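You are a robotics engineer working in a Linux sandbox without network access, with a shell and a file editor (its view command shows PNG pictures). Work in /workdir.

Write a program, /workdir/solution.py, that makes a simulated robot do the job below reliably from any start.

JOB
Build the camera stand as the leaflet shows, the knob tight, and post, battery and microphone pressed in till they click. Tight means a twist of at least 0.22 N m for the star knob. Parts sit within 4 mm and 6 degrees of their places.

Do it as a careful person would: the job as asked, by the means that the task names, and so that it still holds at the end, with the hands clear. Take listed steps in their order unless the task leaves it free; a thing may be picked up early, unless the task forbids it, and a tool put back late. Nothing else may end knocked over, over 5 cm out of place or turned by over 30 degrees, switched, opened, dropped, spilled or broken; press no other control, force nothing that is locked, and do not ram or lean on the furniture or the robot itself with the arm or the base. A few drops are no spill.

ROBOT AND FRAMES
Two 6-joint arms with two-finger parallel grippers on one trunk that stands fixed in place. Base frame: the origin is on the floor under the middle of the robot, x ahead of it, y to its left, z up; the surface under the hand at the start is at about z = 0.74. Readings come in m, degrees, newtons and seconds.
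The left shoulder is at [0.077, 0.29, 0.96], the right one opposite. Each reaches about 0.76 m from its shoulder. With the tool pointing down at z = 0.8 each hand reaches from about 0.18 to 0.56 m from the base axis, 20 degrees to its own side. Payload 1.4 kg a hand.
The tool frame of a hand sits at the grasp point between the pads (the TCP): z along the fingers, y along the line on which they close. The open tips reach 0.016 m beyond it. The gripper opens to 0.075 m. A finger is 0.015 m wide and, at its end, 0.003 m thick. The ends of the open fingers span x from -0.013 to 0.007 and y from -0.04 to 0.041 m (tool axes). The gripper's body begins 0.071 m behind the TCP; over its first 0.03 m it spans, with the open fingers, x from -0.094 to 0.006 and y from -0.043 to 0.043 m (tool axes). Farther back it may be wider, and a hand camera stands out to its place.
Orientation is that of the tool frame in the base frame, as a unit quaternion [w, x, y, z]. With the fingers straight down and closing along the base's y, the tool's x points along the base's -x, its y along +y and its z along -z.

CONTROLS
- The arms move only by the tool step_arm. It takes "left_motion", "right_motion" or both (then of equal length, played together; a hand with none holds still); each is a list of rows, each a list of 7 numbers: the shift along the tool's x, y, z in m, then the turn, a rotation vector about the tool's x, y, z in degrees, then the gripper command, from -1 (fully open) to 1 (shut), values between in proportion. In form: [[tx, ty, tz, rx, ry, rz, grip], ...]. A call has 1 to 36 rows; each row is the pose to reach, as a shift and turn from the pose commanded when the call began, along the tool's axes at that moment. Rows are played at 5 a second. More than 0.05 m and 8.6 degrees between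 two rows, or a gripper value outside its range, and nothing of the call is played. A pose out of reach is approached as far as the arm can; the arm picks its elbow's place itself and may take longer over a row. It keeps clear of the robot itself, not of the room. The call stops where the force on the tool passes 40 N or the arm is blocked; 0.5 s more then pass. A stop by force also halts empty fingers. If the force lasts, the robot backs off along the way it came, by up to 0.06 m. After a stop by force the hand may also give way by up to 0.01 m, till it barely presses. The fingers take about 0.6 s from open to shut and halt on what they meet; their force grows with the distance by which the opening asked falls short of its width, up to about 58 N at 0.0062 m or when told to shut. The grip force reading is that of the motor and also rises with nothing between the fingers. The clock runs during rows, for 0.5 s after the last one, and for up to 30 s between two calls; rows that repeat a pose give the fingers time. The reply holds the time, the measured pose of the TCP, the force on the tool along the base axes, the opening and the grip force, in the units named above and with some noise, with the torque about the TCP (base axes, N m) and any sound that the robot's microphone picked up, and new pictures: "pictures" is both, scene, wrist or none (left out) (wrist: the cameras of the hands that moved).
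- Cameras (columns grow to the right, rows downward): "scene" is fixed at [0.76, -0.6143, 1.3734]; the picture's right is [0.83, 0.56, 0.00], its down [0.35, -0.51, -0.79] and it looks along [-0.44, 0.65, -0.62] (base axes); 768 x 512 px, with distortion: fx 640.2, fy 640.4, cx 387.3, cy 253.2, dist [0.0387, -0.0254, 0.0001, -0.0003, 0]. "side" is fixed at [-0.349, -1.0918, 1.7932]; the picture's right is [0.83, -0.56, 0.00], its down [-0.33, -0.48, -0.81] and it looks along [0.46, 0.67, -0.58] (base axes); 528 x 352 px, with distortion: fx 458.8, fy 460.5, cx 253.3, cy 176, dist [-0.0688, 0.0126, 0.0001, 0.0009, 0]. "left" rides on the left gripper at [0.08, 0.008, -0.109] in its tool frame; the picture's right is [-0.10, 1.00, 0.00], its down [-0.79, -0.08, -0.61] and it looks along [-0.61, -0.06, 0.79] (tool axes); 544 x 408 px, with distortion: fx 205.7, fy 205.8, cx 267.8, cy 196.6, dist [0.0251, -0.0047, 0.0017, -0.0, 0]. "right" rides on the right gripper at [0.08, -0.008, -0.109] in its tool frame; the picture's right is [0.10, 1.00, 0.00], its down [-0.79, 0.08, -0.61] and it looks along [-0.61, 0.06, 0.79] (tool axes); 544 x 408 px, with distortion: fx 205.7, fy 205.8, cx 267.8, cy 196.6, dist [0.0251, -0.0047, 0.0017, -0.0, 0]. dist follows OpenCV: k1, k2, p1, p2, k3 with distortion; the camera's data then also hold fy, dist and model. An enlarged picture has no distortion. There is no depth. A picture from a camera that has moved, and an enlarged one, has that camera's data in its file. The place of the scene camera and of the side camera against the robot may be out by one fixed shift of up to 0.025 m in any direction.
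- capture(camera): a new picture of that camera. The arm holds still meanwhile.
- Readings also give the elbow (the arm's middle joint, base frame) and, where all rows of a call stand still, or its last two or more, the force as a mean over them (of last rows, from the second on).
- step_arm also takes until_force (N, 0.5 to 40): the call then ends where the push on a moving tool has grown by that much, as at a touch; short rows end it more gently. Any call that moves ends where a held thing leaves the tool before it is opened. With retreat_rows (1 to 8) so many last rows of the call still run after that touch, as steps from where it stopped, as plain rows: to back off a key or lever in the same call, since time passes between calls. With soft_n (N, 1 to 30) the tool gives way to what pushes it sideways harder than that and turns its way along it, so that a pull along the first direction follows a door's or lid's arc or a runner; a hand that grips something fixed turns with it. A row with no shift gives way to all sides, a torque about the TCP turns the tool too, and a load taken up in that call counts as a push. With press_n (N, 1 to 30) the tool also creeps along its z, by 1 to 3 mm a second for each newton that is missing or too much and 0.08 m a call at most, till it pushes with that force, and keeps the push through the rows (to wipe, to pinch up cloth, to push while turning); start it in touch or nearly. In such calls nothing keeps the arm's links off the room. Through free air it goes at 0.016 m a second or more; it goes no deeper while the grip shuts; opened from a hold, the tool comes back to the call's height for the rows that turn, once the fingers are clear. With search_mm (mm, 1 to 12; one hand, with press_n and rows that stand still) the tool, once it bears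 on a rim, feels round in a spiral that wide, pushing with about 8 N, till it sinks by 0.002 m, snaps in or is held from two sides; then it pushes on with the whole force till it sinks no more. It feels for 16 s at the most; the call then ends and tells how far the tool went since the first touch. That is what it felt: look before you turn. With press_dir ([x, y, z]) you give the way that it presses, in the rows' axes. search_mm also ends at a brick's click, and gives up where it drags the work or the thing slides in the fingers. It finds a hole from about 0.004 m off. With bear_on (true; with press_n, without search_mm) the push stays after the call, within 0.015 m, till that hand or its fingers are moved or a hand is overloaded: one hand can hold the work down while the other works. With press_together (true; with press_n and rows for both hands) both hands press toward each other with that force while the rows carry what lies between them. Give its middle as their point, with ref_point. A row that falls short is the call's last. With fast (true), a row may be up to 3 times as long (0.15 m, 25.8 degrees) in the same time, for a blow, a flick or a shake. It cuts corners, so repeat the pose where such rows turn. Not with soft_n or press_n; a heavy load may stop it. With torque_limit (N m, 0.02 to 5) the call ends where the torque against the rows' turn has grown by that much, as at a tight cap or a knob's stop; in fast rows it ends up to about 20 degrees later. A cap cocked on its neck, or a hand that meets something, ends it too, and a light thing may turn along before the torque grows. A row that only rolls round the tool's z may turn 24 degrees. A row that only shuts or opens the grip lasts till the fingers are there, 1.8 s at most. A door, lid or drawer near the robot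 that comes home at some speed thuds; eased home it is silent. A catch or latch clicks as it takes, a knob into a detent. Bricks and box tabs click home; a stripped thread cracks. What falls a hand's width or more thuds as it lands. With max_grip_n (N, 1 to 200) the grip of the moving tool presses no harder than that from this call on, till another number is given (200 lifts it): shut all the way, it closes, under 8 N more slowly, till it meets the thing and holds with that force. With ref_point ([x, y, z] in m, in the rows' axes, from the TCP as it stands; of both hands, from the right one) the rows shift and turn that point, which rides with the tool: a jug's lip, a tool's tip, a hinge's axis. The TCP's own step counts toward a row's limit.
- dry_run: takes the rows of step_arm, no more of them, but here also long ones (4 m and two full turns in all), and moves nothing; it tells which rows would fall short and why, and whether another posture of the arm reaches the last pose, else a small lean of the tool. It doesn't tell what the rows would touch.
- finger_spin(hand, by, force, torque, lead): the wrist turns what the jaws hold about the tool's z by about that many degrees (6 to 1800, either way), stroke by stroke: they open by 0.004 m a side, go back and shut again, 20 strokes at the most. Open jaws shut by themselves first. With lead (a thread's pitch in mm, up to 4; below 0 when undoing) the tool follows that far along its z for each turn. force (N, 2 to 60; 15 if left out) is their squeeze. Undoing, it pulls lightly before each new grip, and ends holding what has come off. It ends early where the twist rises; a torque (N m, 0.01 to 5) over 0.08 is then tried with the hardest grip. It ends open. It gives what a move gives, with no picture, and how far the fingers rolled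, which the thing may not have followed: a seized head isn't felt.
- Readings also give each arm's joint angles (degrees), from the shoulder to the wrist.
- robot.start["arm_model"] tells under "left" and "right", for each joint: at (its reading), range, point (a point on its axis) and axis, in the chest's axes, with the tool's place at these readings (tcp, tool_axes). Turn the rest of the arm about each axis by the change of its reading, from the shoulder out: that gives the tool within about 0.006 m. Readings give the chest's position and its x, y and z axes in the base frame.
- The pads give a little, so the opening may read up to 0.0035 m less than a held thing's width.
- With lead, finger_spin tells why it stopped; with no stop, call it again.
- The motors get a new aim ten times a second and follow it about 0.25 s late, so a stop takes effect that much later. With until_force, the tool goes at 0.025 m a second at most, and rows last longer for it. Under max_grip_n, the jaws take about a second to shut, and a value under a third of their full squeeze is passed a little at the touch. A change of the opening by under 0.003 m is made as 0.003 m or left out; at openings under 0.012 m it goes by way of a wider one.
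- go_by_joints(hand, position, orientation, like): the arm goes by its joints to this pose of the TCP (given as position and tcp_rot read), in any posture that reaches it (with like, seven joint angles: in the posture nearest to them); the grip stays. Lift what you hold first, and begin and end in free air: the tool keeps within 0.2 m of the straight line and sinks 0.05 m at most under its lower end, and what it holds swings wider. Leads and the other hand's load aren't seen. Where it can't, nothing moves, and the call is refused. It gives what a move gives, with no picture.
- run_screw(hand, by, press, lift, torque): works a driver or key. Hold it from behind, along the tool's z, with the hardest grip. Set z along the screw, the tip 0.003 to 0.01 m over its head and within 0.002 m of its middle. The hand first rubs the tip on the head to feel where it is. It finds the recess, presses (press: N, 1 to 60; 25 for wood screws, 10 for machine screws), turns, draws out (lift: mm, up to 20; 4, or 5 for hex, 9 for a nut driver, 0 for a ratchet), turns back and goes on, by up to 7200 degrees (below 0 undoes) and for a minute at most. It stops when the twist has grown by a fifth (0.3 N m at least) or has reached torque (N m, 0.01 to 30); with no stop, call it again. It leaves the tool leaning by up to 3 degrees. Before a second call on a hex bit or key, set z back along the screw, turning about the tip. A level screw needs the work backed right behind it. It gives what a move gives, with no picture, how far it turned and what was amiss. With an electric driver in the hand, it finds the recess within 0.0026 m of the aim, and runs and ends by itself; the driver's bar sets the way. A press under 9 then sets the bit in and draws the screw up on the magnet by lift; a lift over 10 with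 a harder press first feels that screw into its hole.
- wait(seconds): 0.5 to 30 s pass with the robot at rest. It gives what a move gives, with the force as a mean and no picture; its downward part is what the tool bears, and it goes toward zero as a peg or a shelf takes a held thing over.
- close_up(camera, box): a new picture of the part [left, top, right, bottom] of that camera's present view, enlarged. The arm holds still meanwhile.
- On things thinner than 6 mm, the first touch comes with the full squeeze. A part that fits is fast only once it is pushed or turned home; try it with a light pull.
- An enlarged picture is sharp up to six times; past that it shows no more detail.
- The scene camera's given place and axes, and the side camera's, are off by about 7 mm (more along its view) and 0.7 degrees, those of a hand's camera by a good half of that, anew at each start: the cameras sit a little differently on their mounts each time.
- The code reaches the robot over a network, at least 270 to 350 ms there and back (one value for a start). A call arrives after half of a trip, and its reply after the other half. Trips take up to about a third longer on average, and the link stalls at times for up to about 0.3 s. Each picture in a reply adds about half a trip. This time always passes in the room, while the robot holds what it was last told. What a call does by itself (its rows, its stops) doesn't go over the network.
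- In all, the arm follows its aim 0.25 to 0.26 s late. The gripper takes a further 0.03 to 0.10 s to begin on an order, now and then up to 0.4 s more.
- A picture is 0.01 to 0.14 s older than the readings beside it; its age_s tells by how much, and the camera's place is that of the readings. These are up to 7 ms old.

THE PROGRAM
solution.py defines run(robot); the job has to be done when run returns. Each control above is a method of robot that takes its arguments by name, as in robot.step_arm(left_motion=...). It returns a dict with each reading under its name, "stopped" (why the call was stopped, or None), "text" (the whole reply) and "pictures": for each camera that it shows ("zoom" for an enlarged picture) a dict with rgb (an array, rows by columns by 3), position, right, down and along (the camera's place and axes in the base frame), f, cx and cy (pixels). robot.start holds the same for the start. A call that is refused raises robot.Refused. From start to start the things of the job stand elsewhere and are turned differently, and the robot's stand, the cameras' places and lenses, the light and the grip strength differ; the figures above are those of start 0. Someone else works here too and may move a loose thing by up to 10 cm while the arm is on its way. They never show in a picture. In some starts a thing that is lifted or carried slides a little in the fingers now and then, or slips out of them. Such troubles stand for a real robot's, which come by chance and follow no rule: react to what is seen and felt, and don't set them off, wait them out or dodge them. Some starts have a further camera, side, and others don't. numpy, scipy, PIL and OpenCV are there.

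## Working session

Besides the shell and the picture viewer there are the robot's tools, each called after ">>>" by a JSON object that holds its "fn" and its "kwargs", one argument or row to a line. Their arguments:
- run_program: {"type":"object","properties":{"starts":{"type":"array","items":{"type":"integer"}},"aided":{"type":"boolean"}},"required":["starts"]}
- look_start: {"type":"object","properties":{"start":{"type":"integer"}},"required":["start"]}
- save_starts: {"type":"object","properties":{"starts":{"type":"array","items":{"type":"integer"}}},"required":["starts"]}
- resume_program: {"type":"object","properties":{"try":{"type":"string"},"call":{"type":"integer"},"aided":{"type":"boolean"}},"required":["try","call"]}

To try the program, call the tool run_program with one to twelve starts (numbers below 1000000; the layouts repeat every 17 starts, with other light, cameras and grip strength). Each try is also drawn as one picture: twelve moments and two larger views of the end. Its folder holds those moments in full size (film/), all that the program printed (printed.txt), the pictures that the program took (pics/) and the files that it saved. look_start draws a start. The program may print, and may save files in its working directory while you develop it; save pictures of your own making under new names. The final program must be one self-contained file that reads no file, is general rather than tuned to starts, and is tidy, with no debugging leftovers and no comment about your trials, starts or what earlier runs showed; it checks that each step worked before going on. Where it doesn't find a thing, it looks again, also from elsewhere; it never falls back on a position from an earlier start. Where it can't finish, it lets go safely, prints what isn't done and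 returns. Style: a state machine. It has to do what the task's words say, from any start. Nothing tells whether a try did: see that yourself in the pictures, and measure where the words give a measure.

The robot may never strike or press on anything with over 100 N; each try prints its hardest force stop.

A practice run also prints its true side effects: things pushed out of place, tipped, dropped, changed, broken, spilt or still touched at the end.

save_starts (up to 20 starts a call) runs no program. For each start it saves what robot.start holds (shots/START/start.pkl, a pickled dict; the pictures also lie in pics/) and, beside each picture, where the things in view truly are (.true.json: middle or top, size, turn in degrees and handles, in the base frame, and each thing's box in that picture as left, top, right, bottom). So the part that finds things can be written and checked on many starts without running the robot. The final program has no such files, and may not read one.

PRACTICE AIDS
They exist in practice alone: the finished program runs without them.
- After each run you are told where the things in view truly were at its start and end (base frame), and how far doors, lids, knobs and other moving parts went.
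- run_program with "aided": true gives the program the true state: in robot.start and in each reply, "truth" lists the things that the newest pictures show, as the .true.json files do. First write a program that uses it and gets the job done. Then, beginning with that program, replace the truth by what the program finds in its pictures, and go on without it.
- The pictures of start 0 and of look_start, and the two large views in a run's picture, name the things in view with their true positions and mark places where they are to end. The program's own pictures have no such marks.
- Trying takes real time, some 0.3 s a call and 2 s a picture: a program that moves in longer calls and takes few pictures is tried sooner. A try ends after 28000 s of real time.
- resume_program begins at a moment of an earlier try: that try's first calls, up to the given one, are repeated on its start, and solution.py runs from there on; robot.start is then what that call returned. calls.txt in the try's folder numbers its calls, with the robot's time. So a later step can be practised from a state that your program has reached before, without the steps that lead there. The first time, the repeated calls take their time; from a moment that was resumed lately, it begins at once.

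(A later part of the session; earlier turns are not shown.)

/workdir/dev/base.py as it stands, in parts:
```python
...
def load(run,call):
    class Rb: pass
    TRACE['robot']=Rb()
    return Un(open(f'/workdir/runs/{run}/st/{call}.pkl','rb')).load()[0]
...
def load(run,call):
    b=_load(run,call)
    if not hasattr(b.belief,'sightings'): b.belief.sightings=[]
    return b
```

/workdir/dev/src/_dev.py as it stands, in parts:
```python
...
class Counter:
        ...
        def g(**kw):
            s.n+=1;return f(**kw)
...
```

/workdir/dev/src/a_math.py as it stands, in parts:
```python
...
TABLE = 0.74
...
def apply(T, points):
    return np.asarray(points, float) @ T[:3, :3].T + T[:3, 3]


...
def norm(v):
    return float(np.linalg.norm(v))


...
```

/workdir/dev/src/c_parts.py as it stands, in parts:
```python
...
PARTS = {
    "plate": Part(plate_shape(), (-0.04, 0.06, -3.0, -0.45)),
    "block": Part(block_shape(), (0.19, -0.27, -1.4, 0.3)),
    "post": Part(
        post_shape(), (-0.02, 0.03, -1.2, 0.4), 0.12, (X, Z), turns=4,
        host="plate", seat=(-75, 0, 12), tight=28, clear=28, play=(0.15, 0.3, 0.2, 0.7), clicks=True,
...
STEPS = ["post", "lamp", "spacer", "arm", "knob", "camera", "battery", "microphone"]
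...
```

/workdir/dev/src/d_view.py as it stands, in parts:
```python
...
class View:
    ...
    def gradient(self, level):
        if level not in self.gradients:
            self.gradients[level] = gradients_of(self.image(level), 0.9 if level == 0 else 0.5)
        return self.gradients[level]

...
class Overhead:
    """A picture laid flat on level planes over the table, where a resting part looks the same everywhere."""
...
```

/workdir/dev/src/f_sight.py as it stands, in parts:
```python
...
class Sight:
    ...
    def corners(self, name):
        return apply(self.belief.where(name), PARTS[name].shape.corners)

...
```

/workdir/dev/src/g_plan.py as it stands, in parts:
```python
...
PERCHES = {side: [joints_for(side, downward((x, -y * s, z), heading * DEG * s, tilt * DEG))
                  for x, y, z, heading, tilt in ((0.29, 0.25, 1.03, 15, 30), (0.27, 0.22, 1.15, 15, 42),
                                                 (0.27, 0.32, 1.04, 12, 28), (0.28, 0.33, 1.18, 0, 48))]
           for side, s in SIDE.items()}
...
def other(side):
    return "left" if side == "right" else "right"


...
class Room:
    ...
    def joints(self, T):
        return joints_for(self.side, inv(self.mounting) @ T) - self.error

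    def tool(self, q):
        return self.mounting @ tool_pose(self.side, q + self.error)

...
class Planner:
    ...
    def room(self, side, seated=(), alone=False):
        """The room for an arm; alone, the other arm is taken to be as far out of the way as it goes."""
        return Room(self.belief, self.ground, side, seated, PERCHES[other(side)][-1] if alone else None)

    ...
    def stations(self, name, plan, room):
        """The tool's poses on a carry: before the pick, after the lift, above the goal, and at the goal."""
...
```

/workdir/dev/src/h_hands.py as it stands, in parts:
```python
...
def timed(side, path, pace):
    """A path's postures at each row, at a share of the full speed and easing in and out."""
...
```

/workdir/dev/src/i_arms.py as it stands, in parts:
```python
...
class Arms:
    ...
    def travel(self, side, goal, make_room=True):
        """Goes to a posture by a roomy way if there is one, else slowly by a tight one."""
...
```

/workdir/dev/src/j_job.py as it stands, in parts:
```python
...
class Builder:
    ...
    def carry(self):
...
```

```bash
cd /workdir; cat dev/src/j_job.py
```

```text
# ----------------------------------------------------------------- the job

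MOST_SETBACKS = 12
KNOB_TORQUE, KNOB_PITCH, THREAD = 0.58, 1.25 * MM, 2200 * DEG


class Builder:
    """The state machine: each state does one thing, checks that it worked, and returns the next state."""

    def __init__(self, robot):
        self.robot, self.belief = robot, Belief()
        self.hands = Hands(robot, self.belief)
        self.sight = Sight(robot, self.belief, self.hands.openings)
        self.planner = Planner(self.belief)
        self.arms = Arms(self.hands, self.planner)
        self.finder = Finder(self.sight, self.arms)
        self.mounted, self.foreseen, self.tight = set(), set(), False
        self.name, self.plan, self.side = None, None, "left"
        self.ahead, self.lay_down = (), False
        self.stroke, self.screwed = None, 0.0
        self.setbacks = self.tries = self.strokes = 0

    def run(self):
        state = self.survey
        state = TRACE.get("resume") or state  #dev
        while state:
            trace_state(self, state)  #dev
            try:
                state = state()
            except (Mishap, self.robot.Refused) as trouble:
                trace("!! MISHAP", trouble)  #dev
                self.setbacks += 1
                state = self.recover if self.setbacks < MOST_SETBACKS + 3 else self.give_up

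    # ---- what the states share

    def cameras(self):
        return self.side, "scene", other(self.side), "side"

    def seat(self, height=0.0):
        """The pose of the part in hand at this height over its seat."""
        part = PARTS[self.name]
        return self.belief.where(part.host) @ part.seat @ shift(z=height) @ self.plan.likeness

    def tool_for(self, T):
        """The tool's pose that puts the part in hand at T."""
        return T @ inv(self.belief.value[self.name])

    def misplacement(self):
        """How far the part in hand is from its seat: a twist in the seat's axes."""
        likeness = inv(self.plan.likeness)
        return untwist(inv(self.seat() @ likeness) @ self.belief.where(self.name) @ likeness)

    def foot(self):
        """The point of the part that goes into its seat first."""
        return (self.belief.where(self.name) @ inv(self.plan.likeness))[:3, 3]

    def over_seat(self):
        return (self.plan.spot is None and PARTS[self.name].host in self.belief
                and norm(self.misplacement()[:2]) < 15 * MM)

    def clicked(self):
        return PARTS[self.name].clicks and self.hands.heard("snap", "click")

    def inspect(self, wide=False):
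        """Looks at the part in hand and at what it goes on, from two sides at least, and gives its misplacement."""
        name, part = self.name, PARTS[self.name]
        hosts = [part.host] + [STEPS[STEPS.index(name) - 1]] * (name in ("spacer", "arm", "knob"))
        mouth = (self.seat(part.tight) @ inv(self.plan.likeness))[:3, 3]
        points = self.sight.corners(name)
        points = np.vstack([mouth, points if wide else points[np.linalg.norm(points - mouth, axis=1) < 0.045]])
        held, below = [], []
        for camera in self.cameras():
            if camera in self.sight.frames and min(held.count(True), below.count(True)) < 2:
                seen = self.sight.look(camera, [name] + hosts, points, 0.035 if wide else 0.02)
                held.append(seen[name])
                below.append(any(seen.get(host) for host in hosts) or seen[part.host])
        if True not in below and False in below:
            self.find_stand()
        if wide and True not in held and self.sight.confirm(name, self.cameras(), widen=2.5) is False:
            self.lay_down = True
            raise Mishap(f"the {name} is not seen in the hand")
        miss = self.misplacement()
        trace("misplaced", miss[:3] * 1e3, miss[3:] / DEG, "sigma", np.sqrt(np.diag(self.belief.doubt(part.host, name)[1]))[:3] * 1e3, held, below)  #dev
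        return miss

    def find_stand(self):
        if not self.sight.confirm("plate", self.cameras(), 2, widen=3.0):
            self.belief.forget("plate")
            raise Mishap("the plate is not where it was")

    def let_go(self, parent):
        name, side, hands = self.name, self.side, self.hands
        hands.masses[side] = hands.widths[side] = 0.0
        hands.relax(side)
        self.belief.attach(name, parent)
        self.belief.loosen(name, spread(1, 1, 1.2, 1.5, 1.5, 1.5))
        hands.set_opening(side, opening_for(self.plan.width, self.belief.where(side)))
        with suppress(Mishap):
            self.arms.back_off(side)

    # ---- choosing what to do

    def survey(self):
        self.finder.survey(self.robot.start["pictures"])
        for name in PARTS:
            if name not in self.belief:
                self.finder.search(name)
        trace_truth(self.belief)  #dev
        return self.next_step

    def next_step(self):
        to_do = [name for name in STEPS if name not in self.mounted]
        self.ahead, self.lay_down = (), False
        if self.setbacks >= MOST_SETBACKS:
            return self.give_up
        if "plate" not in self.belief:
            self.name = "plate"
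            return self.search
        if "knob" in self.mounted and not self.tight:
            return self.tighten
        if not to_do:
            return self.finish
        self.name = to_do[0]
        self.finder.review()
        return self.look_ahead if self.name in self.belief else self.search

    def search(self):
        if self.finder.search(self.name):
            return self.next_step
        if self.name in STEPS and self.find_on_seat((0.0,)):
            return self.check_seat
        self.setbacks += 3
        raise Mishap(f"the {self.name} is not found")

    def look_ahead(self):
        """Fetches a later part now if the stand will be in its way by then."""
        for k in range(STEPS.index(self.name) + 1, len(STEPS)):
            name = STEPS[k]
            if name not in self.foreseen and all(n in self.belief for n in STEPS[:k + 1]):
                self.foreseen.add(name)
                if self.planner.plan(name, seated=STEPS[:k]) is None:
                    self.name, self.ahead, self.lay_down = name, STEPS[:k], True
                    break
        return self.choose

    def choose(self):
        name = self.name
        self.plan = self.planner.plan(name, None, self.ahead, self.lay_down)
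        if self.plan is None and self.ahead:
            return self.next_step
        if self.plan is None:
            self.belief.forget(name)
            self.setbacks += 1
            raise Mishap(f"no way to take the {name}")
        self.side = self.plan.side
        stations = self.planner.stations(name, self.plan, self.planner.room(self.side))
        self.arms.make_way(self.side, stations, [T[:3, 3] for T in stations[1::2]])
        return self.approach

    # ---- taking a part

    def find_again(self, enough):
        """Makes sure that the part still lies where it did, and gives the tool's pose to take it."""
        name, belief = self.name, self.belief
        if not self.sight.confirm(name, self.cameras(), enough, border=0.03):
            belief.forget(name)
            raise Mishap(f"the {name} is not where it was")
        return self.plan.pick(belief.where(name))

    def approach(self):
        name, plan, side, hands = self.name, self.plan, self.side, self.hands
        planned, opening = plan.pick(self.belief.where(name)), plan.opening(self.belief.where(name))
        room = self.planner.room(side)
        hands.set_opening(side, opening)
        self.arms.travel(side, room.joints(room.way_out(planned, opening)))
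        self.sight.overview(side)
        pick = self.find_again(2)
        if (norm(pick[:3, 3] - planned[:3, 3]) > 0.025 or angle_of(inv(planned) @ pick) > 25 * DEG
                or np.isinf(self.planner.room(side).close_quarters(name, pick, plan.width, opening, LIFT, -1.5 * MM))):
            raise Mishap(f"the {name} cannot be taken as planned")
        hands.line(side, pick @ shift(z=-26 * MM))
        pick = self.find_again(1)
        for allowed in (2.0, 2.6, 3.5):
            hands.settle(side, pick)
            pick = self.find_again(1)
            miss = untwist(inv(pick) @ self.belief.where(side))
            trace("pick miss", miss[:3] * 1e3, miss[3:] / DEG)  #dev
            if norm(miss[:3] * [1, 0.6, 1]) < allowed * MM and norm(miss[3:]) < 1.4 * allowed * DEG:
                return self.grasp
        self.planner.banned.append((name, side, pick))
        raise Mishap(f"the hand does not get to the {name}")

    def grasp(self):
        name, plan, side, belief, hands = self.name, self.plan, self.side, self.belief, self.hands
        pick, rise = plan.pick(belief.where(name)), self.planner.lift_for(name)
        miss = untwist(inv(belief.where(side)) @ pick)
        hands.set_opening(side, 0)
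        trace("grasped", hands.openings[side], plan.width)  #dev
        if abs(hands.openings[side] - plan.width + MM) > 3.5 * MM:
            hands.set_opening(side, plan.opening(belief.where(name)))
            self.planner.banned.append((name, side, pick))
            belief.loosen(name, spread(3, 3, 1, 1, 1, 5))
            raise Mishap(f"the fingers did not close on the {name} as planned")
        held = twist(miss * [1, 0, 1, 0, 1, 0]) @ inv(plan.grasp)
        A = adjoint(inv(held))
        belief.put(name, side, held, A @ spread(1.5, 0.4, 1.5, 1, 2.5, 1.5) @ A.T * (1 + 8 * abs(plan.skew)))
        hands.masses[side], hands.widths[side] = PARTS[name].mass, hands.openings[side]
        hands.sounds, self.tries = "", 0
        hands.line(side, shift(z=rise) @ belief.where(side), 0.2)
        return self.carry

    def carry(self):
        name, side = self.name, self.side
        if not self.sight.confirm(name, self.cameras(), 2):
            self.sight.confirm(name, self.cameras(), 2, widen=2.5)
        plan = self.planner.plan(name, self.plan, self.ahead, self.lay_down)
        if plan is None:
            self.lay_down = not self.lay_down
            raise Mishap(f"no way on with the {name}")
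        self.plan = plan
        stations = self.planner.stations(name, plan, self.planner.room(side))
        self.arms.make_way(side, stations, [stations[-1][:3, 3]])
        self.arms.travel(side, self.hands.joints(side, stations[2]))
        self.sight.overview(side)
        return self.align if plan.spot is None else self.set_down

    def set_down(self):
        name, spot, belief = self.name, self.plan.spot, self.belief
        self.sight.confirm(name, self.cameras(), 2)
        with suppress(Stop):
            self.hands.line(self.side, self.tool_for(shift(z=-1.5 * MM) @ spot), 0.08, rock=True)
        self.let_go(None)
        T = PARTS[name].laid(spot, belief.where(name))
        belief.put(name, None, T, about(T, apply(T, PARTS[name].shape.centre), spread(3, 3, 0.5, 0.5, 0.5, 4)))
        if self.tries or not self.sight.confirm(name, self.cameras(), 2):
            belief.forget(name)
            self.finder.search(name, True)
        self.setbacks += not self.ahead
        return self.next_step

    # ---- mounting it

    def align(self):
        """Brings the part right over its seat."""
        self.inspect(True)
        slid = untwist(self.belief.value[self.name] @ self.plan.grasp)
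        if norm(slid[:3]) > 4 * MM or norm(slid[3:]) > 5 * DEG:
            raise Mishap(f"the {self.name} has slid in the fingers")
        for _ in range(3):
            self.hands.settle(self.side, self.tool_for(self.seat(PARTS[self.name].clear + 4 * MM)))
            miss = self.inspect()
            if norm(miss[:2]) < 2.5 * MM and norm(miss[3:]) < 2 * DEG:
                break
        return self.insert

    def entered(self, miss):
        depth = PARTS[self.name].tight - miss[2]
        return depth > (1.2 if norm(miss[:2]) < 1.2 * MM else 2.4) * MM

    def insert(self):
        """Lowers the part onto the mouth of its fit and feels its way in; failing that, lifts it for another try."""
        side, part, hands = self.side, PARTS[self.name], self.hands
        mouth, aside = self.seat(part.tight - MM), np.zeros(3)
        hands.line(side, self.tool_for(mouth), 0.05, rock=True)
        trace("sunk", self.misplacement()[:3] * 1e3, hands.forces[side])  #dev
        for least, most in ((0.3, 1.5), (1, 3.5), (2.5, 6)):
            hands.feel(side, self.tool_for(shift(*aside) @ mouth), self.foot(), least * MM, most * MM)
            trace("wiggled", self.misplacement()[:3] * 1e3, hands.forces[side])  #dev
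            if self.entered(self.misplacement()):
                break
            aside += 0.6 * ((mouth @ inv(self.plan.likeness))[:3, 3] - self.foot()) * [1, 1, 0]
        if self.misplacement()[2] > part.tight - 5 * MM and not self.entered(self.inspect()):
            return self.withdraw
        return self.lower if part.tight > 14 * MM else self.press if part.clicks else self.release

    def lower(self):
        """Slides the part down a long fit."""
        side, part, hands = self.side, PARTS[self.name], self.hands
        hands.line(side, self.tool_for(self.seat(-2 * MM)), 0.1, rock=True)
        trace("home", self.misplacement()[:3] * 1e3, hands.forces[side])  #dev
        if self.misplacement()[2] > (6 if part.clicks else 3) * MM:
            hands.feel(side, self.tool_for(self.seat(self.misplacement()[2] - 3 * MM)), self.foot(), MM, 4 * MM)
            hands.line(side, self.tool_for(self.seat(-2 * MM)), 0.1, rock=True)
            trace("home", self.misplacement()[:3] * 1e3, hands.forces[side])  #dev
            self.belief.loosen(self.name, 0.3 * self.sight.slack(self.name)[1])
            if self.inspect()[2] > 9 * MM:
                return self.withdraw
        return self.press if part.clicks else self.release

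    def withdraw(self):
        rise = PARTS[self.name].clear + HOVER - self.misplacement()[2]
        self.hands.line(self.side, shift(z=rise) @ self.belief.where(self.side), 0.15)
        self.tries += 1
        if self.tries % 3 == 0:
            self.lay_down = self.tries % 6 == 0
            raise Mishap(f"the {self.name} does not go in")
        return self.align

    def press(self):
        """Presses harder and harder till the part clicks."""
        for force in (19, 23, 27, 31):
            if not self.clicked():
                with suppress(Stop):
                    self.hands.press(self.side, self.foot(), force)
                trace("push", force, self.misplacement()[:3] * 1e3, self.misplacement()[3:] / DEG, self.hands.sounds)  #dev
        if not self.clicked():
            raise Mishap(f"the {self.name} did not click")
        return self.release

    def release(self):
        self.belief.relabel(self.name, inv(self.plan.likeness))
        self.let_go(PARTS[self.name].host)
        for camera in (self.side, "scene"):
            self.sight.look(camera, [self.name, PARTS[self.name].host])
        return self.check_seat

    def check_seat(self):
        """A part that is not down in its seat, or has not clicked, stays on the list and is taken up again."""
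        name, part, belief = self.name, PARTS[self.name], self.belief
        miss = untwist(inv(part.seat) @ belief.value[name])
        trace("seated", name, miss[:3] * 1e3, miss[3:] / DEG)  #dev
        trace_truth(belief)  #dev
        down = (norm(miss[:2]) < 4 * MM and miss[2] < (10.5 if name == "knob" else 5) * MM
                and norm(miss[3:5 if name == "knob" else 6]) < 6 * DEG)
        if not (self.clicked() if part.clicks else down):
            self.setbacks += 1
            return self.next_step
        belief.observe(part.host, name, part.seat, part.play)
        self.mounted.add(name)
        self.hands.sounds, self.setbacks = "", 0
        return self.next_step

    # ---- tightening the knob

    def tighten(self):
        """Brings a hand to the knob, for strokes as long as it can make."""
        self.name = "knob"
        side, stroke = self.planner.stroke()
        if side is None:
            raise Mishap("no hand can turn the knob")
        self.side, self.stroke, self.strokes = side, stroke, 0
        trace("stroke", self.side, len(self.stroke), np.degrees(np.arccos(-self.stroke[0][2, 2])))  #dev
        self.arms.make_way(side, [self.round_knob(angle) for angle in np.linspace(0, self.sweep(), 5)],
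                           [self.belief.where("knob")[:3, 3]])
        self.hands.set_opening(side, KNOB_OPENING)
        room = self.planner.room(side)
        self.arms.travel(side, room.joints(room.way_out(self.round_knob(0), KNOB_OPENING)))
        self.sight.overview(side)
        self.find_knob()
        self.hands.line(side, self.round_knob(0))
        return self.turn

    def sweep(self):
        return (len(self.stroke) - 1) * 10 * DEG

    def round_knob(self, angle):
        """The tool's pose at this angle of a stroke."""
        return pose(rz(-angle), self.belief.where("knob")[:3, 3]) @ self.stroke[0]

    def sweep_to(self, start, end, pace, **options):
        angles = np.linspace(start, end, int(abs(end - start) / (10 * DEG)) + 2)[1:]
        self.hands.move(self.side, [self.hands.joints(self.side, self.round_knob(a)) for a in angles], pace, **options)

    def find_knob(self):
        if not self.sight.confirm("knob", self.cameras(), 2):
            self.find_stand()

    def grip_knob(self):
        hands, side = self.hands, self.side
        if self.strokes % 4 == 0:
            self.find_knob()
        miss = untwist(inv(self.round_knob(0)) @ self.belief.where(side))
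        trace("knob", self.strokes, untwist(inv(PARTS["knob"].seat) @ self.belief.value["knob"])[:3] * 1e3, "plate", self.belief.where("plate")[:2, 3] * 1e3, round(yaw_of(self.belief.where("plate")) / DEG, 1), "off", miss[:3] * 1e3)  #dev
        if norm(miss[:3]) > 2.5 * MM:
            hands.settle(side, self.round_knob(0))
        hands.set_opening(side, 0)
        self.strokes += 1
        self.belief.loosen("knob", spread(0.05, 0.05, 0.3, 0.1, 0.1, 6))
        if abs(hands.openings[side] - 38 * MM) > 3 * MM:
            hands.set_opening(side, KNOB_OPENING)
            if self.sight.confirm("knob", self.cameras(), widen=2.5) is False:
                self.find_stand()
                self.belief.forget("knob")
                self.mounted.remove("knob")
                self.screwed = 0.0
            raise Mishap("the fingers did not close on the knob")

    def note_turn(self, angle):
        """The knob has turned with the hand since that stood at this angle of its stroke; gives the new angle."""
        belief = self.belief
        turned = -rotvec(belief.where(self.side) @ inv(self.round_knob(angle)))[2]
        belief.value["knob"] = belief.value["knob"] @ pose(rz(-turned), -KNOB_PITCH * turned / (2 * np.pi) * Z)
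        self.screwed += turned
        return angle + turned

    def turn(self):
        """One stroke. Near the end of the thread, or once the knob resists, it goes in steps and reads the twist."""
        hands, side = self.hands, self.side
        self.grip_knob()
        angle, twist_felt, stopped = 0.0, 0.0, False
        while angle < self.sweep() - 4 * DEG and twist_felt < KNOB_TORQUE:
            wary = stopped or twist_felt > 0.25
            step = 7 * DEG if wary else max(THREAD - self.screwed, 18 * DEG)
            try:
                self.sweep_to(angle, min(angle + step, self.sweep()), 0.5 if wary else 0.9, force=-4 * Z,
                              **({"torque_limit": 0.5} if step > 30 * DEG else {}))
                stopped, twist_felt = False, hands.torques[side][2]
            except Stop as stop:
                if "torque" not in str(stop):
                    raise
                stopped = True
            finally:
                angle = self.note_turn(angle)
            trace("turned", round(angle / DEG), round(self.screwed / DEG), hands.torques[side], hands.forces[side])  #dev
        if twist_felt > 0.25:
            hands.relax(side)
        hands.set_opening(side, KNOB_OPENING)
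        if twist_felt >= KNOB_TORQUE:
            return self.check_knob
        if self.screwed > 1.6 * THREAD:
            self.screwed = THREAD
            raise Mishap("the knob does not come tight")
        self.sweep_to(angle, 0, 1.0)
        return self.turn

    def check_knob(self):
        """The knob has to be down on the arm; lamp and arm stand straight under it."""
        belief = self.belief
        self.arms.back_off(self.side)
        for name in ("lamp", "spacer", "arm"):
            belief.put(name, "post", PARTS[name].seat, spread(0.3, 0.3, 0.3, 0.5, 0.5, 1))
        for camera in (self.side, "scene"):
            self.sight.look(camera, ["arm", "knob", "lamp"], border=0.03)
        height = belief.between("arm", "knob")[0][2, 3] - 20 * MM
        trace("knob height", height * 1e3)  #dev
        if height > 3.5 * MM:
            raise Mishap("the knob resists but is not down")
        self.tight, self.setbacks = True, 0
        return self.next_step

    # ---- setbacks and the end

    def recover(self):
        """Gets the hand clear after a mishap, and finds out whether it still holds its part."""
        side, hands = self.side, self.hands
        hands.pause()
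        name = self.arms.held(side)
        if name is None:
            if hands.grips[side] == 1:
                hands.set_opening(side, KNOB_OPENING)
            with suppress(Mishap):
                self.arms.back_off(side)
            return self.next_step
        if self.over_seat() and self.clicked():
            return self.release
        if hands.has_lost(side):
            return self.retrieve
        rise = PARTS[name].clear + HOVER - self.misplacement()[2] if self.over_seat() else 0.0
        if rise > 0:
            hands.line(side, shift(z=rise) @ self.belief.where(side), 0.15)
        if "plate" not in self.belief and not self.finder.search("plate"):
            raise Mishap("the plate is not found")
        self.lay_down |= self.setbacks >= MOST_SETBACKS
        return self.carry

    def retrieve(self):
        """Seeks a part that has slipped out of the hand: on its seat, if it was over that, and round about."""
        name, side = self.name, self.side
        heights = (0.0, min(self.misplacement()[2], PARTS[name].tight)) if self.over_seat() else ()
        self.belief.forget(name)
        self.hands.set_opening(side, self.plan.width + 5 * MM)
        with suppress(Mishap):
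            self.arms.back_off(side)
        if self.find_on_seat(heights):
            return self.check_seat
        self.finder.search(name, True)
        return self.next_step

    def find_on_seat(self, heights):
        name, part, belief = self.name, PARTS[self.name], self.belief
        last = belief.where(name) if name in belief.value else None
        for height in heights if part.host in belief else ():
            belief.put(name, part.host, part.seat @ shift(z=height), spread(1.5, 1.5, 7, 3, 3, 6))
            if self.sight.confirm(name, self.cameras(), 2, border=0.03, widen=0):
                return True
            belief.put(name, None, belief.where(name) if last is None else last, ON_TABLE)
            belief.forget(name)
        return False

    def lower_and_let_go(self):
        room, T = self.planner.room(self.side), self.belief.where(self.side)
        load = apply(self.belief.value[self.name], PARTS[self.name].skin)
        while joint_room(room.joints(T)) > 2 * DEG and min(room.gaps(room.joints(T), self.plan.width, load)) > 0:
            T = shift(z=-2 * MM) @ T
        with suppress(Mishap):
            self.hands.line(self.side, T, 0.15)
        self.let_go(None)

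    def give_up(self):
        with suppress(Mishap, self.robot.Refused):
            if self.arms.held(self.side):
                self.lower_and_let_go()
        self.arms.park()
        left = [f"the {name} is not mounted" for name in STEPS if name not in self.mounted]
        print("Not done:", ", ".join(left + ["the knob is not tight"] * (not self.tight)))

    def finish(self):
        """Takes the hands clear, and looks once more at the parts that nothing holds down."""
        self.arms.park()
        for name in ("camera", "battery", "microphone"):
            if self.sight.confirm(name, ("scene", "side", *SIDE), widen=2.5) is False:
                trace("not on its seat", name)  #dev
                self.belief.forget(name)
                if self.finder.search(name, True):
                    self.mounted.remove(name)
                    return self.next_step
                self.arms.park()
                print(f"Not sure: the {name} was mounted, but is not seen in its place")
                break
        trace("DONE")  #dev
        return None


def run(robot):
    Builder(robot).run()
```

```bash
cd /workdir; cat dev/base.py; sed -n 44,90p dev/src/_dev.py; cat dev/src/h_hands.py; ls runs/025_start59 | head -20; ls runs/025_start59/st* | head
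```

```text
import sys,glob,pickle,time,os
for f in sorted(glob.glob('/workdir/dev/src/*.py')): exec(compile(open(f).read(),f,'exec'))
np.set_printoptions(precision=2,suppress=True,linewidth=200)
sys.path.insert(0,'/workdir');from tile import tile
def true_pose(truth,n):
    t=[t for t in truth if t['name']==TRUE[n][0]]
    if not t: return None
    return pose(rz(t[0]['yaw']*DEG),t[0]['centre'])@shift(*-np.array(TRUE[n][1])*MM)
def overlay(view,m,T,gamma=0.7,im=None):
    if im is None: im=np.ascontiguousarray((255*(view.rgb/255.)**gamma).astype(np.uint8))
    _,px,n,o=m.samples(T,3000)
    for p,k in zip(px,o): cv2.circle(im,tuple(np.round(p*16).astype(int)),14,(0,255,0) if k else (0,255,255),-1,cv2.LINE_AA,4)
    return im
def mount0(h):
    s=SIDE[h];R=np.array([[0.097*s,0.9953,0],[-0.7871,0.0767*s,-0.612],[-0.6091,0.0594*s,0.7909]]).T;u,_,v=np.linalg.svd(R);return pose(u@v,[0.08,-0.008*s,-0.109])
def plot(x,y,w=300,h=200,label=''):
    im=np.full((h,w,3),255,np.uint8);x=np.array(x,float);y=np.array(y,float)
    u=10+(x-x.min())/(np.ptp(x)+1e-9)*(w-20);v=h-14-(y-y.min())/(np.ptp(y)+1e-9)*(h-34)
    P=np.c_[u,v].round().astype(np.int32);cv2.polylines(im,[P],False,(120,120,255),1,cv2.LINE_AA)
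    for p in P: cv2.circle(im,tuple(map(int,p)),2,(0,0,0),-1)
    cv2.putText(im,f'{label} y {y.min():.2f}..{y.max():.2f} x {np.ptp(x):.2f}',(25,12),0,.4,(200,0,0),1,cv2.LINE_AA);cv2.rectangle(im,(0,0),(w-1,h-1),(0,0,0))
    return im
import json
def shot(s):
    st=pickle.load(open(f'/workdir/shots/{s}/start.pkl','rb'));tr={}
    for f in glob.glob(f'/workdir/shots/{s}/pics/*.true.json'):
        for t in json.load(open(f))['things']: tr[t['name']]=t
    return st,list(tr.values())
def load(run,call):
    class Rb: pass
    TRACE['robot']=Rb()
    return Un(open(f'/workdir/runs/{run}/st/{call}.pkl','rb')).load()[0]
_load=load
def load(run,call):
    b=_load(run,call)
    if not hasattr(b.belief,'sightings'): b.belief.sightings=[]
    return b
        g,l=b.planner.grasps,b.sight.lenses;b.planner.grasps={}
        import copy
        b.sight.lenses={}
        for k,v in l.items():
            v=b.sight.lenses[k]=copy.copy(v);v.rgb=v.images=v.colours=None
        os.makedirs('st',exist_ok=True)
        with open(f'st/{b.robot.n}.pkl','wb') as f: Pk(f).dump((b,state.__name__,TRACE['n'],b.robot.n))
        b.planner.grasps,b.sight.lenses=g,l
def dev_run(robot,pics=True,moves=False,resume=None,state=None):
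    import time,traceback,resource
    TRACE.update(file=open('log.txt','w'),pics=pics,moves=moves,robot=Counter(robot));t=time.time()
    try:
        if resume:
            b,name,TRACE['n'],TRACE['robot'].n=Un(open(resume,'rb')).load();TRACE['resume']=getattr(b,state or name);b.run()
        else: real_run(TRACE['robot'])
    except Exception: trace(traceback.format_exc());print('EXCEPTION',traceback.format_exc()[-300:])
    trace('cpu %.0f real %.0f rss %.0f'%(time.process_time(),time.time()-t,resource.getrusage(0).ru_maxrss/1e3));pickle.dump(MOVES,open('moves.pkl','wb'))
def why_ends(rm,op,load=None):
    if not TRACE['file']: return
    TRACE['why']=1;o=[f'k={rm.last_route[1]}']
    for T,a,t in rm.last_route[0]:
        rm.gaps(rm.joints(T),op,load);k=sorted(rm.why,key=rm.why.get)[:2];o.append(f'{(T[:3,3]*1e3).round()} '+' '.join(f'{x} {rm.why[x]*1e3:.0f}' for x in k))
    TRACE['why']=0;return ' '.join(o)


# ------------------------------------------------------------------- hands

STIFFNESS = np.array([80.0, 80.0, 80.0, 10.0, 10.0, 10.0])
FRICTION = np.radians([0.2, 0.55, 0.3, 0.4, 0.35, 0.35])
RELUCTANCE = np.array([0.65, 1.8, 1.0, 0.35, 0.5, 0.8])
ROW_SHIFT, ROW_TURN, MOST_LEAD = 0.044, 7.5 * DEG, 10 * DEG
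FEELING_FORCE = 2.2


class Mishap(Exception):
    """A move that did not go as planned."""


class Stop(Mishap):
    """A move that the robot ended early."""


def read_joints(reply, side):
    """The joint readings, made finer by the reading of the tool's position."""
    q = np.radians(np.delete(reply[side + "_joint angles"], 2))
    J = jacobian(side, q)[:3]
    miss = reply[side + "_position"] - tool_pose(side, q)[:3, 3]
    return q + J.T @ np.linalg.solve(J @ J.T + 0.02 * np.eye(3), miss)


def timed(side, path, pace):
    """A path's postures at each row, at a share of the full speed and easing in and out."""
    fine = [path[0]]
    for q in path[1:]:
        count = int(route_length(side, fine[-1], q) / 0.012) + 1
        fine += list(fine[-1] + (q - fine[-1]) * np.arange(1, count + 1)[:, None] / count)
    tools = [tool_pose(side, q) for q in fine]
    way = np.cumsum([0] + [max(norm(B[:3, 3] - A[:3, 3]) / ROW_SHIFT, angle_of(inv(A) @ B) / ROW_TURN, 1e-6)
                           for A, B in zip(tools, tools[1:])]) / pace
    count = int(np.ceil(way[-1])) + 2
    speeds = np.minimum(np.minimum(np.arange(count) + 1, count - np.arange(count)) / 3, 1)
    marks = np.cumsum(speeds) / speeds.sum() * way[-1]
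    return np.array([np.interp(marks, way, joint) for joint in np.transpose(fine)]).T


def dying_sway(side, q, count):
    """Rows of a sway of each joint by more than its friction, in the directions that move the tool least."""
    sways = FRICTION * list(product([1], *[(1, -1)] * 5))
    quiet = sways[np.argmin(np.linalg.norm(sways @ jacobian(side, q)[:3].T * [1, 1, 1.5], axis=1))]
    sizes = np.r_[np.full(count - 11, 2.8), np.linspace(2.8, 0.8, 10), 0]
    return (sizes * (-1) ** np.arange(count))[:, None] * quiet


class Hands:
    """Moves the soft arms. An arm's aim leads its joints by friction, by its load and by the push that is wanted."""

    def __init__(self, robot, belief):
        self.robot, self.belief, self.sounds = robot, belief, ""
        self.openings, self.forces, self.torques, self.aims, self.leans = {}, {}, {}, {}, {}
        self.grips, self.masses, self.widths = (dict.fromkeys(SIDE, value) for value in (-1.0, 0.0, 0.0))
        for side in SIDE:
            self.aims[side], self.leans[side] = read_joints(robot.start, side), np.zeros(6)
            belief.add_arm(side, self.aims[side])
        self.note(robot.start)

    def note(self, reply):
        TRACE["t"] = reply["time_s"]  #dev
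        TRACE["truth"] = reply.get("truth")  #dev
        TRACE["reply"] = reply  #dev
        self.sounds += "".join(line for line in reply["text"].splitlines() if line.startswith("heard"))
        for side in SIDE:
            self.belief.note_joints(side, read_joints(reply, side))
            self.openings[side] = reply[side + "_grip_width"]
            self.forces[side] = np.array(reply.get(side + "_mean force", reply[side + "_ft_force"]))
            self.torques[side] = np.array(reply[side + "_ft_torque"])

    def pause(self):
        reply = self.robot.wait(seconds=0.6)
        self.note(reply)
        return reply

    def reset_aim(self, side):
        """A stop leaves the aim at a pose that is not told; a move by joints to the present pose makes it known."""
        reply = self.pause()
        self.aims[side] = self.belief.joints[side]
        position, orientation, like = ([float(v) for v in reply[side + key]]
                                       for key in ("_position", "_tcp_rot", "_joint angles"))
        with suppress(self.robot.Refused):
            self.note(self.robot.go_by_joints(hand=side, position=position, orientation=orientation, like=like))

    def play(self, side, postures, **options):
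        """Aims at these postures, one a row."""
        postures = list(postures)
        while postures:
            back, rows = inv(tool_pose(side, self.aims[side])), []
            for q in postures[:36]:
                step = untwist(back @ tool_pose(side, q))
                if norm(step[3:]) > 150 * DEG:
                    break
                rows.append([*step[:3].tolist(), *np.degrees(step[3:]).tolist(), self.grips[side]])
            before = self.belief.joints[side]  #dev
            reply = self.robot.step_arm(**{side + "_motion": rows}, pictures="none", **options)
            self.note(reply)
            self.aims[side], postures = postures[len(rows) - 1], postures[len(rows):]
            trace_move(self, side, before, len(rows), reply)  #dev
            if reply["stopped"] or "out of reach" in reply["text"]:
                self.reset_aim(side)
                raise Stop(reply["stopped"] or "out of reach")
            if self.has_lost(side):
                raise Mishap("the part slipped out")

    def has_lost(self, side):
        return self.openings[side] < self.widths[side] / 2

    def heard(self, *sounds):
        return any(sound in self.sounds for sound in sounds)

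    def push_lead(self, side, q, force, point=None):
        """How far the aim has to lead the joints to push with this force, at the tool or at another point."""
        lever = np.zeros(3) if point is None else point - self.belief.where(side)[:3, 3]
        return jacobian(side, q).T @ np.r_[force, np.cross(lever, force)] / STIFFNESS

    def steady_lead(self, side, q):
        return self.leans[side] + self.push_lead(side, q, 9.81 * self.masses[side] * Z)

    def move(self, side, path, pace=1.0, rock=False, force=np.zeros(3), **options):
        """Takes the joints through these postures, easing in and out; pace is a share of the full speed.

        Friction is made up for by a lead in the way that each joint goes, or more finely (rock) by a sway
        of the aim that dies away at the end.
        """
        start = self.belief.joints[side]
        postures = timed(side, [start] + list(path), pace)
        if rock:
            postures = np.vstack([postures, postures[[-1] * 11]])
            leads = dying_sway(side, postures[-1], len(postures))
        else:
            leads = [np.zeros(6)]
            for change in np.diff(np.vstack([start, postures]), axis=0):
                leads.append(np.clip(leads[-1] + RELUCTANCE * change, -FRICTION, FRICTION))
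            leads = leads[1:]
        aims = [q + lead + self.steady_lead(side, q) + self.push_lead(side, q, force)
                for q, lead in zip(postures, leads)]
        self.play(side, self.bridge(side, aims[0]) + aims + aims[-1:] * (1 if rock else 2), **options)

    def bridge(self, side, q, pace=0.9):
        """Rows that lead from the present aim to just before this one."""
        aim = self.aims[side]
        D = inv(tool_pose(side, aim)) @ tool_pose(side, q)
        count = int(max(norm(D[:3, 3]) / ROW_SHIFT, angle_of(D) / ROW_TURN) / pace) + 1
        return [aim + (q - aim) * k / count for k in range(1, count)]

    def joints(self, side, T):
        """The readings at which the tool truly has this pose."""
        q = joints_for(side, inv(self.belief.mounting(side)) @ T)
        if joint_room(q) > 0:
            q = q - self.belief.joint_error(side, q)
        if joint_room(q) <= 0:
            raise Mishap("out of reach")
        return q

    def line(self, side, T, pace=0.25, **options):
        """Takes the tool straight to this pose."""
        here = self.belief.where(side)
        count = int(norm(T[:3, 3] - here[:3, 3]) / 0.01 + angle_of(inv(here) @ T) / (5 * DEG)) + 1
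        self.move(side, [self.joints(side, blend(here, T, k / count)) for k in range(1, count + 1)], pace, **options)

    def settle(self, side, T, pace=0.15):
        """Comes finely to a pose in free air. What then remains is a steady error, and is partly learnt."""
        self.line(side, T, pace, rock=True)
        error = self.joints(side, T) - self.belief.joints[side]
        if np.abs(error).max() < DEG:
            self.leans[side] += 0.25 * error

    def feel(self, side, T, point, least, most):
        """At the tool pose T, leans lightly on a point of the held part and draws it round in a level spiral."""
        q = self.joints(side, T)
        J = jacobian(side, q)
        J = J[:3] + np.cross(J[3:].T, point - self.belief.where(side)[:3, 3]).T
        easiest = (J / STIFFNESS).T @ np.linalg.inv(J / STIFFNESS @ J.T)
        radii = np.r_[0, least / 2, np.linspace(least, most, 22), most * np.array([0.7, 0.4, 0.2]), np.zeros(6)]
        sways = dying_sway(side, q, len(radii))
        aim = q + self.steady_lead(side, q) + self.push_lead(side, q, -FEELING_FORCE * Z, point)
        self.play(side, self.bridge(side, aim, 0.1) + [aim + easiest @ (radius * rz(k * np.pi / 4)[:, 0]) + sway
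                                                       for k, (radius, sway) in enumerate(zip(radii, sways))])

    def relax(self, side):
        """Takes all push off what the hand touches."""
        q = self.belief.joints[side]
        aim = q + self.steady_lead(side, q)
        self.play(side, self.bridge(side, aim, 0.3) + [aim] * 2)

    def press(self, side, point, force):
        """One stroke that leans down on a point of the held part with up to this force, and eases off again."""
        q = self.belief.joints[side]
        rest, lead = q + self.steady_lead(side, q), self.push_lead(side, q, -Z, point)
        force = min(force, MOST_LEAD / np.abs(lead[:3]).max())
        rise = list(np.linspace(2, force, int(force / 2.5)))
        forces = rise + [force] * 3 + rise[::-1] + [2]
        aims = [np.clip(rest + f * lead, JOINT_LOW + DEG, JOINT_HIGH - DEG) for f in forces]
        self.play(side, self.bridge(side, aims[0], 0.5) + aims)

    def set_opening(self, side, opening):
        """Opens or shuts the fingers on the spot; an opening of 0 grips."""
        self.grips[side] = float(np.clip(1 - 2 * opening / FULL_OPENING, -1, 1))
        self.masses[side] = self.widths[side] = 0.0
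        with suppress(Stop):
            self.play(side, [self.aims[side]] * 2)
calls.txt
film
film.png
log.txt
moves.pkl
ov
pics
printed.txt
solution.py
st
1061.pkl
1064.pkl
107.pkl
1139.pkl
114.pkl
1142.pkl
1174.pkl
126.pkl
139.pkl
152.pkl
```

```bash
cd /workdir/dev; cat > w1.py <<'E'
exec(open('base.py').read())
import re
ims=[]
for run in sorted(os.path.basename(r) for r in glob.glob('/workdir/runs/025*')):
    calls=[int(l.split()[-1]) for l in open(f'/workdir/runs/{run}/log.txt') if '== carry' in l]
    b=load(run,calls[0]);g=b.planner.ground
    im=np.dstack([g.bare*200]*3).astype(np.uint8)
    G=Overhead.GRID
    u=int(round((g.near_edge-G[0,0,0])/Overhead.CELL));im[:,u]=(255,0,0)
    cols=g.bare[:, :].mean(0);xs=G[0,:,0]
    rows=g.bare[(G[:,0,1]>-0.3)&(G[:,0,1]<0.3)].mean(0)
    ys=G[:,0,1];cy=g.bare[:,(xs>g.near_edge)&(xs<g.near_edge+.3)].mean(1)
    print(run,'near_edge %.3f'%g.near_edge,'bare from %.3f'%xs[np.argmax(rows>0.5)],'y max corners %.3f'%g.corners[:,1].max(),'bare to y %.3f'%ys[len(ys)-1-np.argmax(cy[::-1]>0.5)],G[0,0],G[-1,-1])
    ims.append(im)
im=np.vstack([np.hstack(ims[:6]),np.hstack(ims[6:12])]);print(im.shape)
cv2.imwrite('/workdir/view/v.png',cv2.resize(im,None,fx=1800/im.shape[1],fy=1800/im.shape[1])[:,:,::-1])
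E
python3 w1.py
```

```text
025_start51 near_edge 0.218 bare from 0.120 y max corners 0.254 bare to y 0.538 [ 0.12 -0.5   0.74] [0.84 0.54 0.74]
025_start52 near_edge 0.256 bare from 0.120 y max corners 0.383 bare to y 0.538 [ 0.12 -0.5   0.74] [0.84 0.54 0.74]
025_start53 near_edge 0.302 bare from 0.150 y max corners 0.265 bare to y 0.538 [ 0.12 -0.5   0.74] [0.84 0.54 0.74]
025_start58 near_edge 0.304 bare from 0.159 y max corners 0.308 bare to y 0.538 [ 0.12 -0.5   0.74] [0.84 0.54 0.74]
025_start59 near_edge 0.316 bare from 0.132 y max corners 0.257 bare to y 0.538 [ 0.12 -0.5   0.74] [0.84 0.54 0.74]
025_start60 near_edge 0.304 bare from 0.162 y max corners 0.334 bare to y 0.538 [ 0.12 -0.5   0.74] [0.84 0.54 0.74]
025_start61 near_edge 0.208 bare from 0.162 y max corners 0.271 bare to y 0.538 [ 0.12 -0.5   0.74] [0.84 0.54 0.74]
025_start62 near_edge 0.292 bare from 0.120 y max corners 0.291 bare to y 0.538 [ 0.12 -0.5   0.74] [0.84 0.54 0.74]
025_start63 near_edge 0.303 bare from 0.138 y max corners 0.222 bare to y 0.538 [ 0.12 -0.5   0.74] [0.84 0.54 0.74]
025_start64 near_edge 0.260 bare from 0.216 y max corners 0.239 bare to y 0.538 [ 0.12 -0.5   0.74] [0.84 0.54 0.74]
025_start65 near_edge 0.197 bare from 0.135 y max corners 0.253 bare to y 0.538 [ 0.12 -0.5   0.74] [0.84 0.54 0.74]
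025_start66 near_edge 0.294 bare from 0.120 y max corners 0.290 bare to y 0.538 [ 0.12 -0.5   0.74] [0.84 0.54 0.74]
(694, 1440, 3)
```

View /workdir/view/v.png

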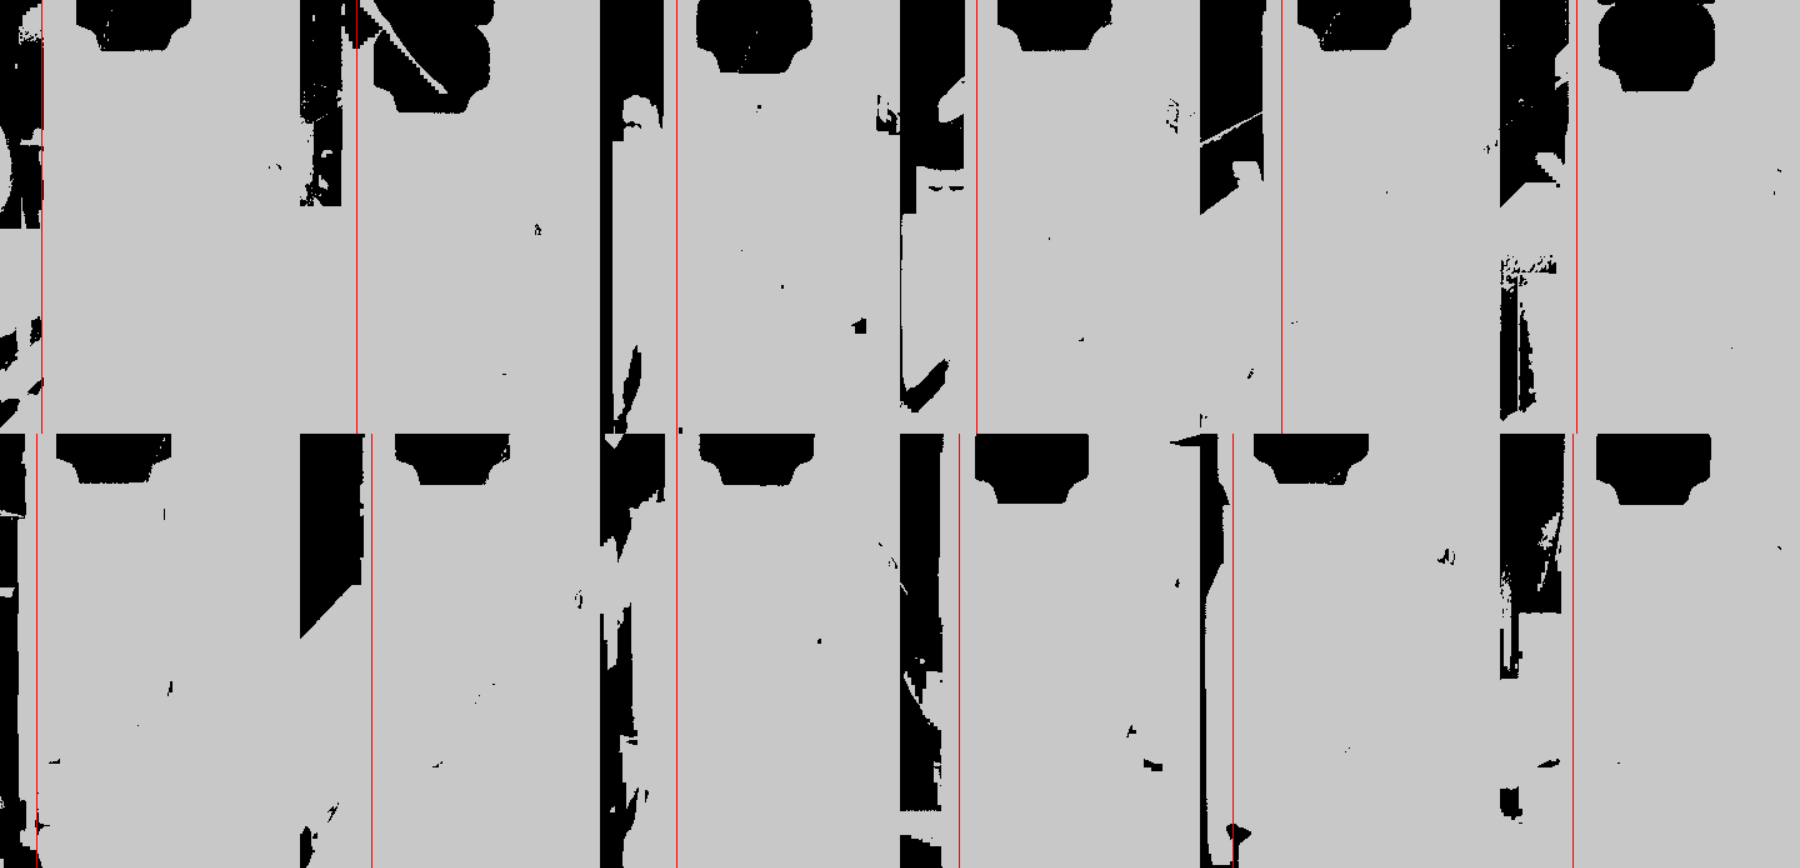

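```bash
cd /workdir/dev; nproc; cat par.sh; cat > w2.py <<'E'
exec(open('base.py').read())
# collect carry problems: (run, call) -> state with the plan that carry() made
from multiprocessing import Pool
def one(a):
    run,call=a
    b=load(run,call);name,side=b.name,b.side
    plan=b.planner.plan(name,b.plan,b.ahead,b.lay_down)
    if plan is None: return None
    st=b.planner.stations(name,plan,b.planner.room(side))
    try: goal=b.hands.joints(side,st[2])
    except Mishap: return None
    return run,call,name,side,goal,plan.spot is None
jobs=[]
for run in sorted(os.path.basename(r) for r in glob.glob('/workdir/runs/02[45]*')):
    jobs+=[(run,int(l.split()[-1])) for l in open(f'/workdir/runs/{run}/log.txt') if '== carry' in l]
with Pool(os.cpu_count()) as p: R=[r for r in p.map(one,jobs,1) if r]
pickle.dump(R,open('carries.pkl','wb'));print(len(jobs),len(R))
E
time python3 w2.py
```

```text
2
#!/bin/bash
# par.sh script listA listB [args]
export OMP_NUM_THREADS=1 OPENBLAS_NUM_THREADS=1
timeout 560 python3 $1 $2 $4 > o1.txt 2>&1 &
timeout 560 python3 $1 $3 $4 > o2.txt 2>&1
wait; cat o1.txt o2.txt
249 249
real	2m48.457s
user	5m29.582s
sys	0m0.921s
```

```bash
cd /workdir/dev; cat > w3.py <<'E'
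exec(open('base.py').read())
from multiprocessing import Pool
R=pickle.load(open('carries.pkl','rb'))
class Done(Exception): pass
def one(r):
    run,call,name,side,goal,seat=r
    b=load(run,call);out={}
    b.belief.joints[other(side)]=PERCHES[other(side)][2]
    def move(s,path,pace=1.0,**k):
        if s!=side: b.belief.joints[s]=path[-1];return
        out['path']=path;out['pace']=pace
    b.hands.move=move
    t=time.process_time()
    try: b.arms.travel(side,goal)
    except Mishap: return (run,call,name,None)
    t=time.process_time()-t
    room=b.planner.room(side);qs=timed(side,[b.belief.joints[side]]+list(out['path']),out['pace'])
    c=apply(b.belief.value[name],PARTS[name].shape.centre)
    P=np.array([apply(room.tool(q),c) for q in qs]);edge=b.planner.ground.near_edge-0.03
    V=np.gradient(P,axis=0)*5;h=np.maximum(P[:,2]-TABLE-0.01,0);land=P[:,0]+V[:,0]*np.sqrt(2*h/9.81)*1.5
    p=1/(1+np.exp((land-edge-0.15*h)/(0.004+0.07*h)))
    ds=np.linalg.norm(V,axis=1)/5
    return (run,call,name,(p@ds/ds.sum(),p.mean(),ds.sum(),(P[:,0]-edge).min(),min(P[0,0],P[-1,0])-edge,h.max(),out['pace'],len(out['path']),t,h.mean()))
with Pool(2) as p: O=p.map(one,R,1)
print('none',[o[:3] for o in O if o[3] is None]);O=[o for o in O if o[3]]
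A=np.array([o[3] for o in O])
for k in np.argsort(-A[:,0])[:14]: print(O[k][:3],A[k].round(3))
print('mean risk by length %.4f by time %.4f  len %.3f slow %.2f cpu %.1f max %.1f  mean h %.3f'%(A[:,0].mean(),A[:,1].mean(),A[:,2].mean(),(A[:,6]<.5).mean(),A[:,8].mean(),A[:,8].max(),A[:,9].mean()))
for n in STEPS:
    m=[o[2]==n for o in O];print(n,sum(m),A[m,0].mean().round(4),A[m,9].mean().round(3))
E
time python3 w3.py
```

```text
none []
('024_start41', 457, 'microphone') [ 0.47  0.66  0.79 -0.04  0.07  0.29  0.6   3.    0.41  0.22]
('025_start63', 193, 'knob') [ 0.41  0.39  0.66 -0.07  0.04  0.29  0.6   2.    0.23  0.21]
('024_start41', 381, 'battery') [ 0.4   0.4   0.62 -0.06  0.07  0.28  0.6   2.    0.3   0.22]
('025_start59', 535, 'battery') [ 0.4   0.38  0.56 -0.06  0.06  0.27  0.6   2.    0.24  0.21]
('025_start58', 382, 'battery') [ 0.36  0.36  0.62 -0.05  0.09  0.28  0.6   2.    0.29  0.22]
('025_start60', 173, 'arm') [ 0.34  0.34  0.67 -0.04  0.07  0.27  0.6   3.    0.37  0.15]
('025_start65', 161, 'arm') [ 0.28  0.36  0.86 -0.    0.07  0.24  0.6   4.    0.43  0.19]
('025_start52', 414, 'microphone') [ 0.25  0.26  0.8  -0.    0.12  0.2   0.6   3.    0.89  0.12]
('025_start66', 410, 'microphone') [ 0.24  0.3   0.78 -0.02  0.08  0.3   0.6   3.    0.48  0.23]
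('024_start39', 195, 'arm') [0.24 0.32 0.51 0.   0.08 0.2  0.6  2.   0.29 0.18]
('024_start42', 556, 'microphone') [ 0.2   0.18  0.89 -0.01  0.21  0.28  0.6   3.    0.83  0.19]
('024_start33', 465, 'microphone') [0.18 0.23 0.6  0.   0.07 0.24 0.6  3.   0.7  0.19]
('024_start42', 421, 'battery') [0.17 0.16 0.47 0.01 0.07 0.27 0.6  2.   0.27 0.21]
('025_start59', 455, 'camera') [0.17 0.17 0.53 0.01 0.06 0.22 0.6  2.   0.34 0.12]
mean risk by length 0.0307 by time 0.0334  len 0.419 slow 0.00 cpu 0.3 max 1.6  mean h 0.157
post 24 0.0 0.14
lamp 36 0.0005 0.135
spacer 30 0.0013 0.161
arm 31 0.0575 0.154
knob 25 0.0242 0.159
camera 35 0.0232 0.183
battery 25 0.0775 0.187
microphone 43 0.0571 0.146
real	0m41.445s
user	1m20.434s
sys	0m0.203s
```

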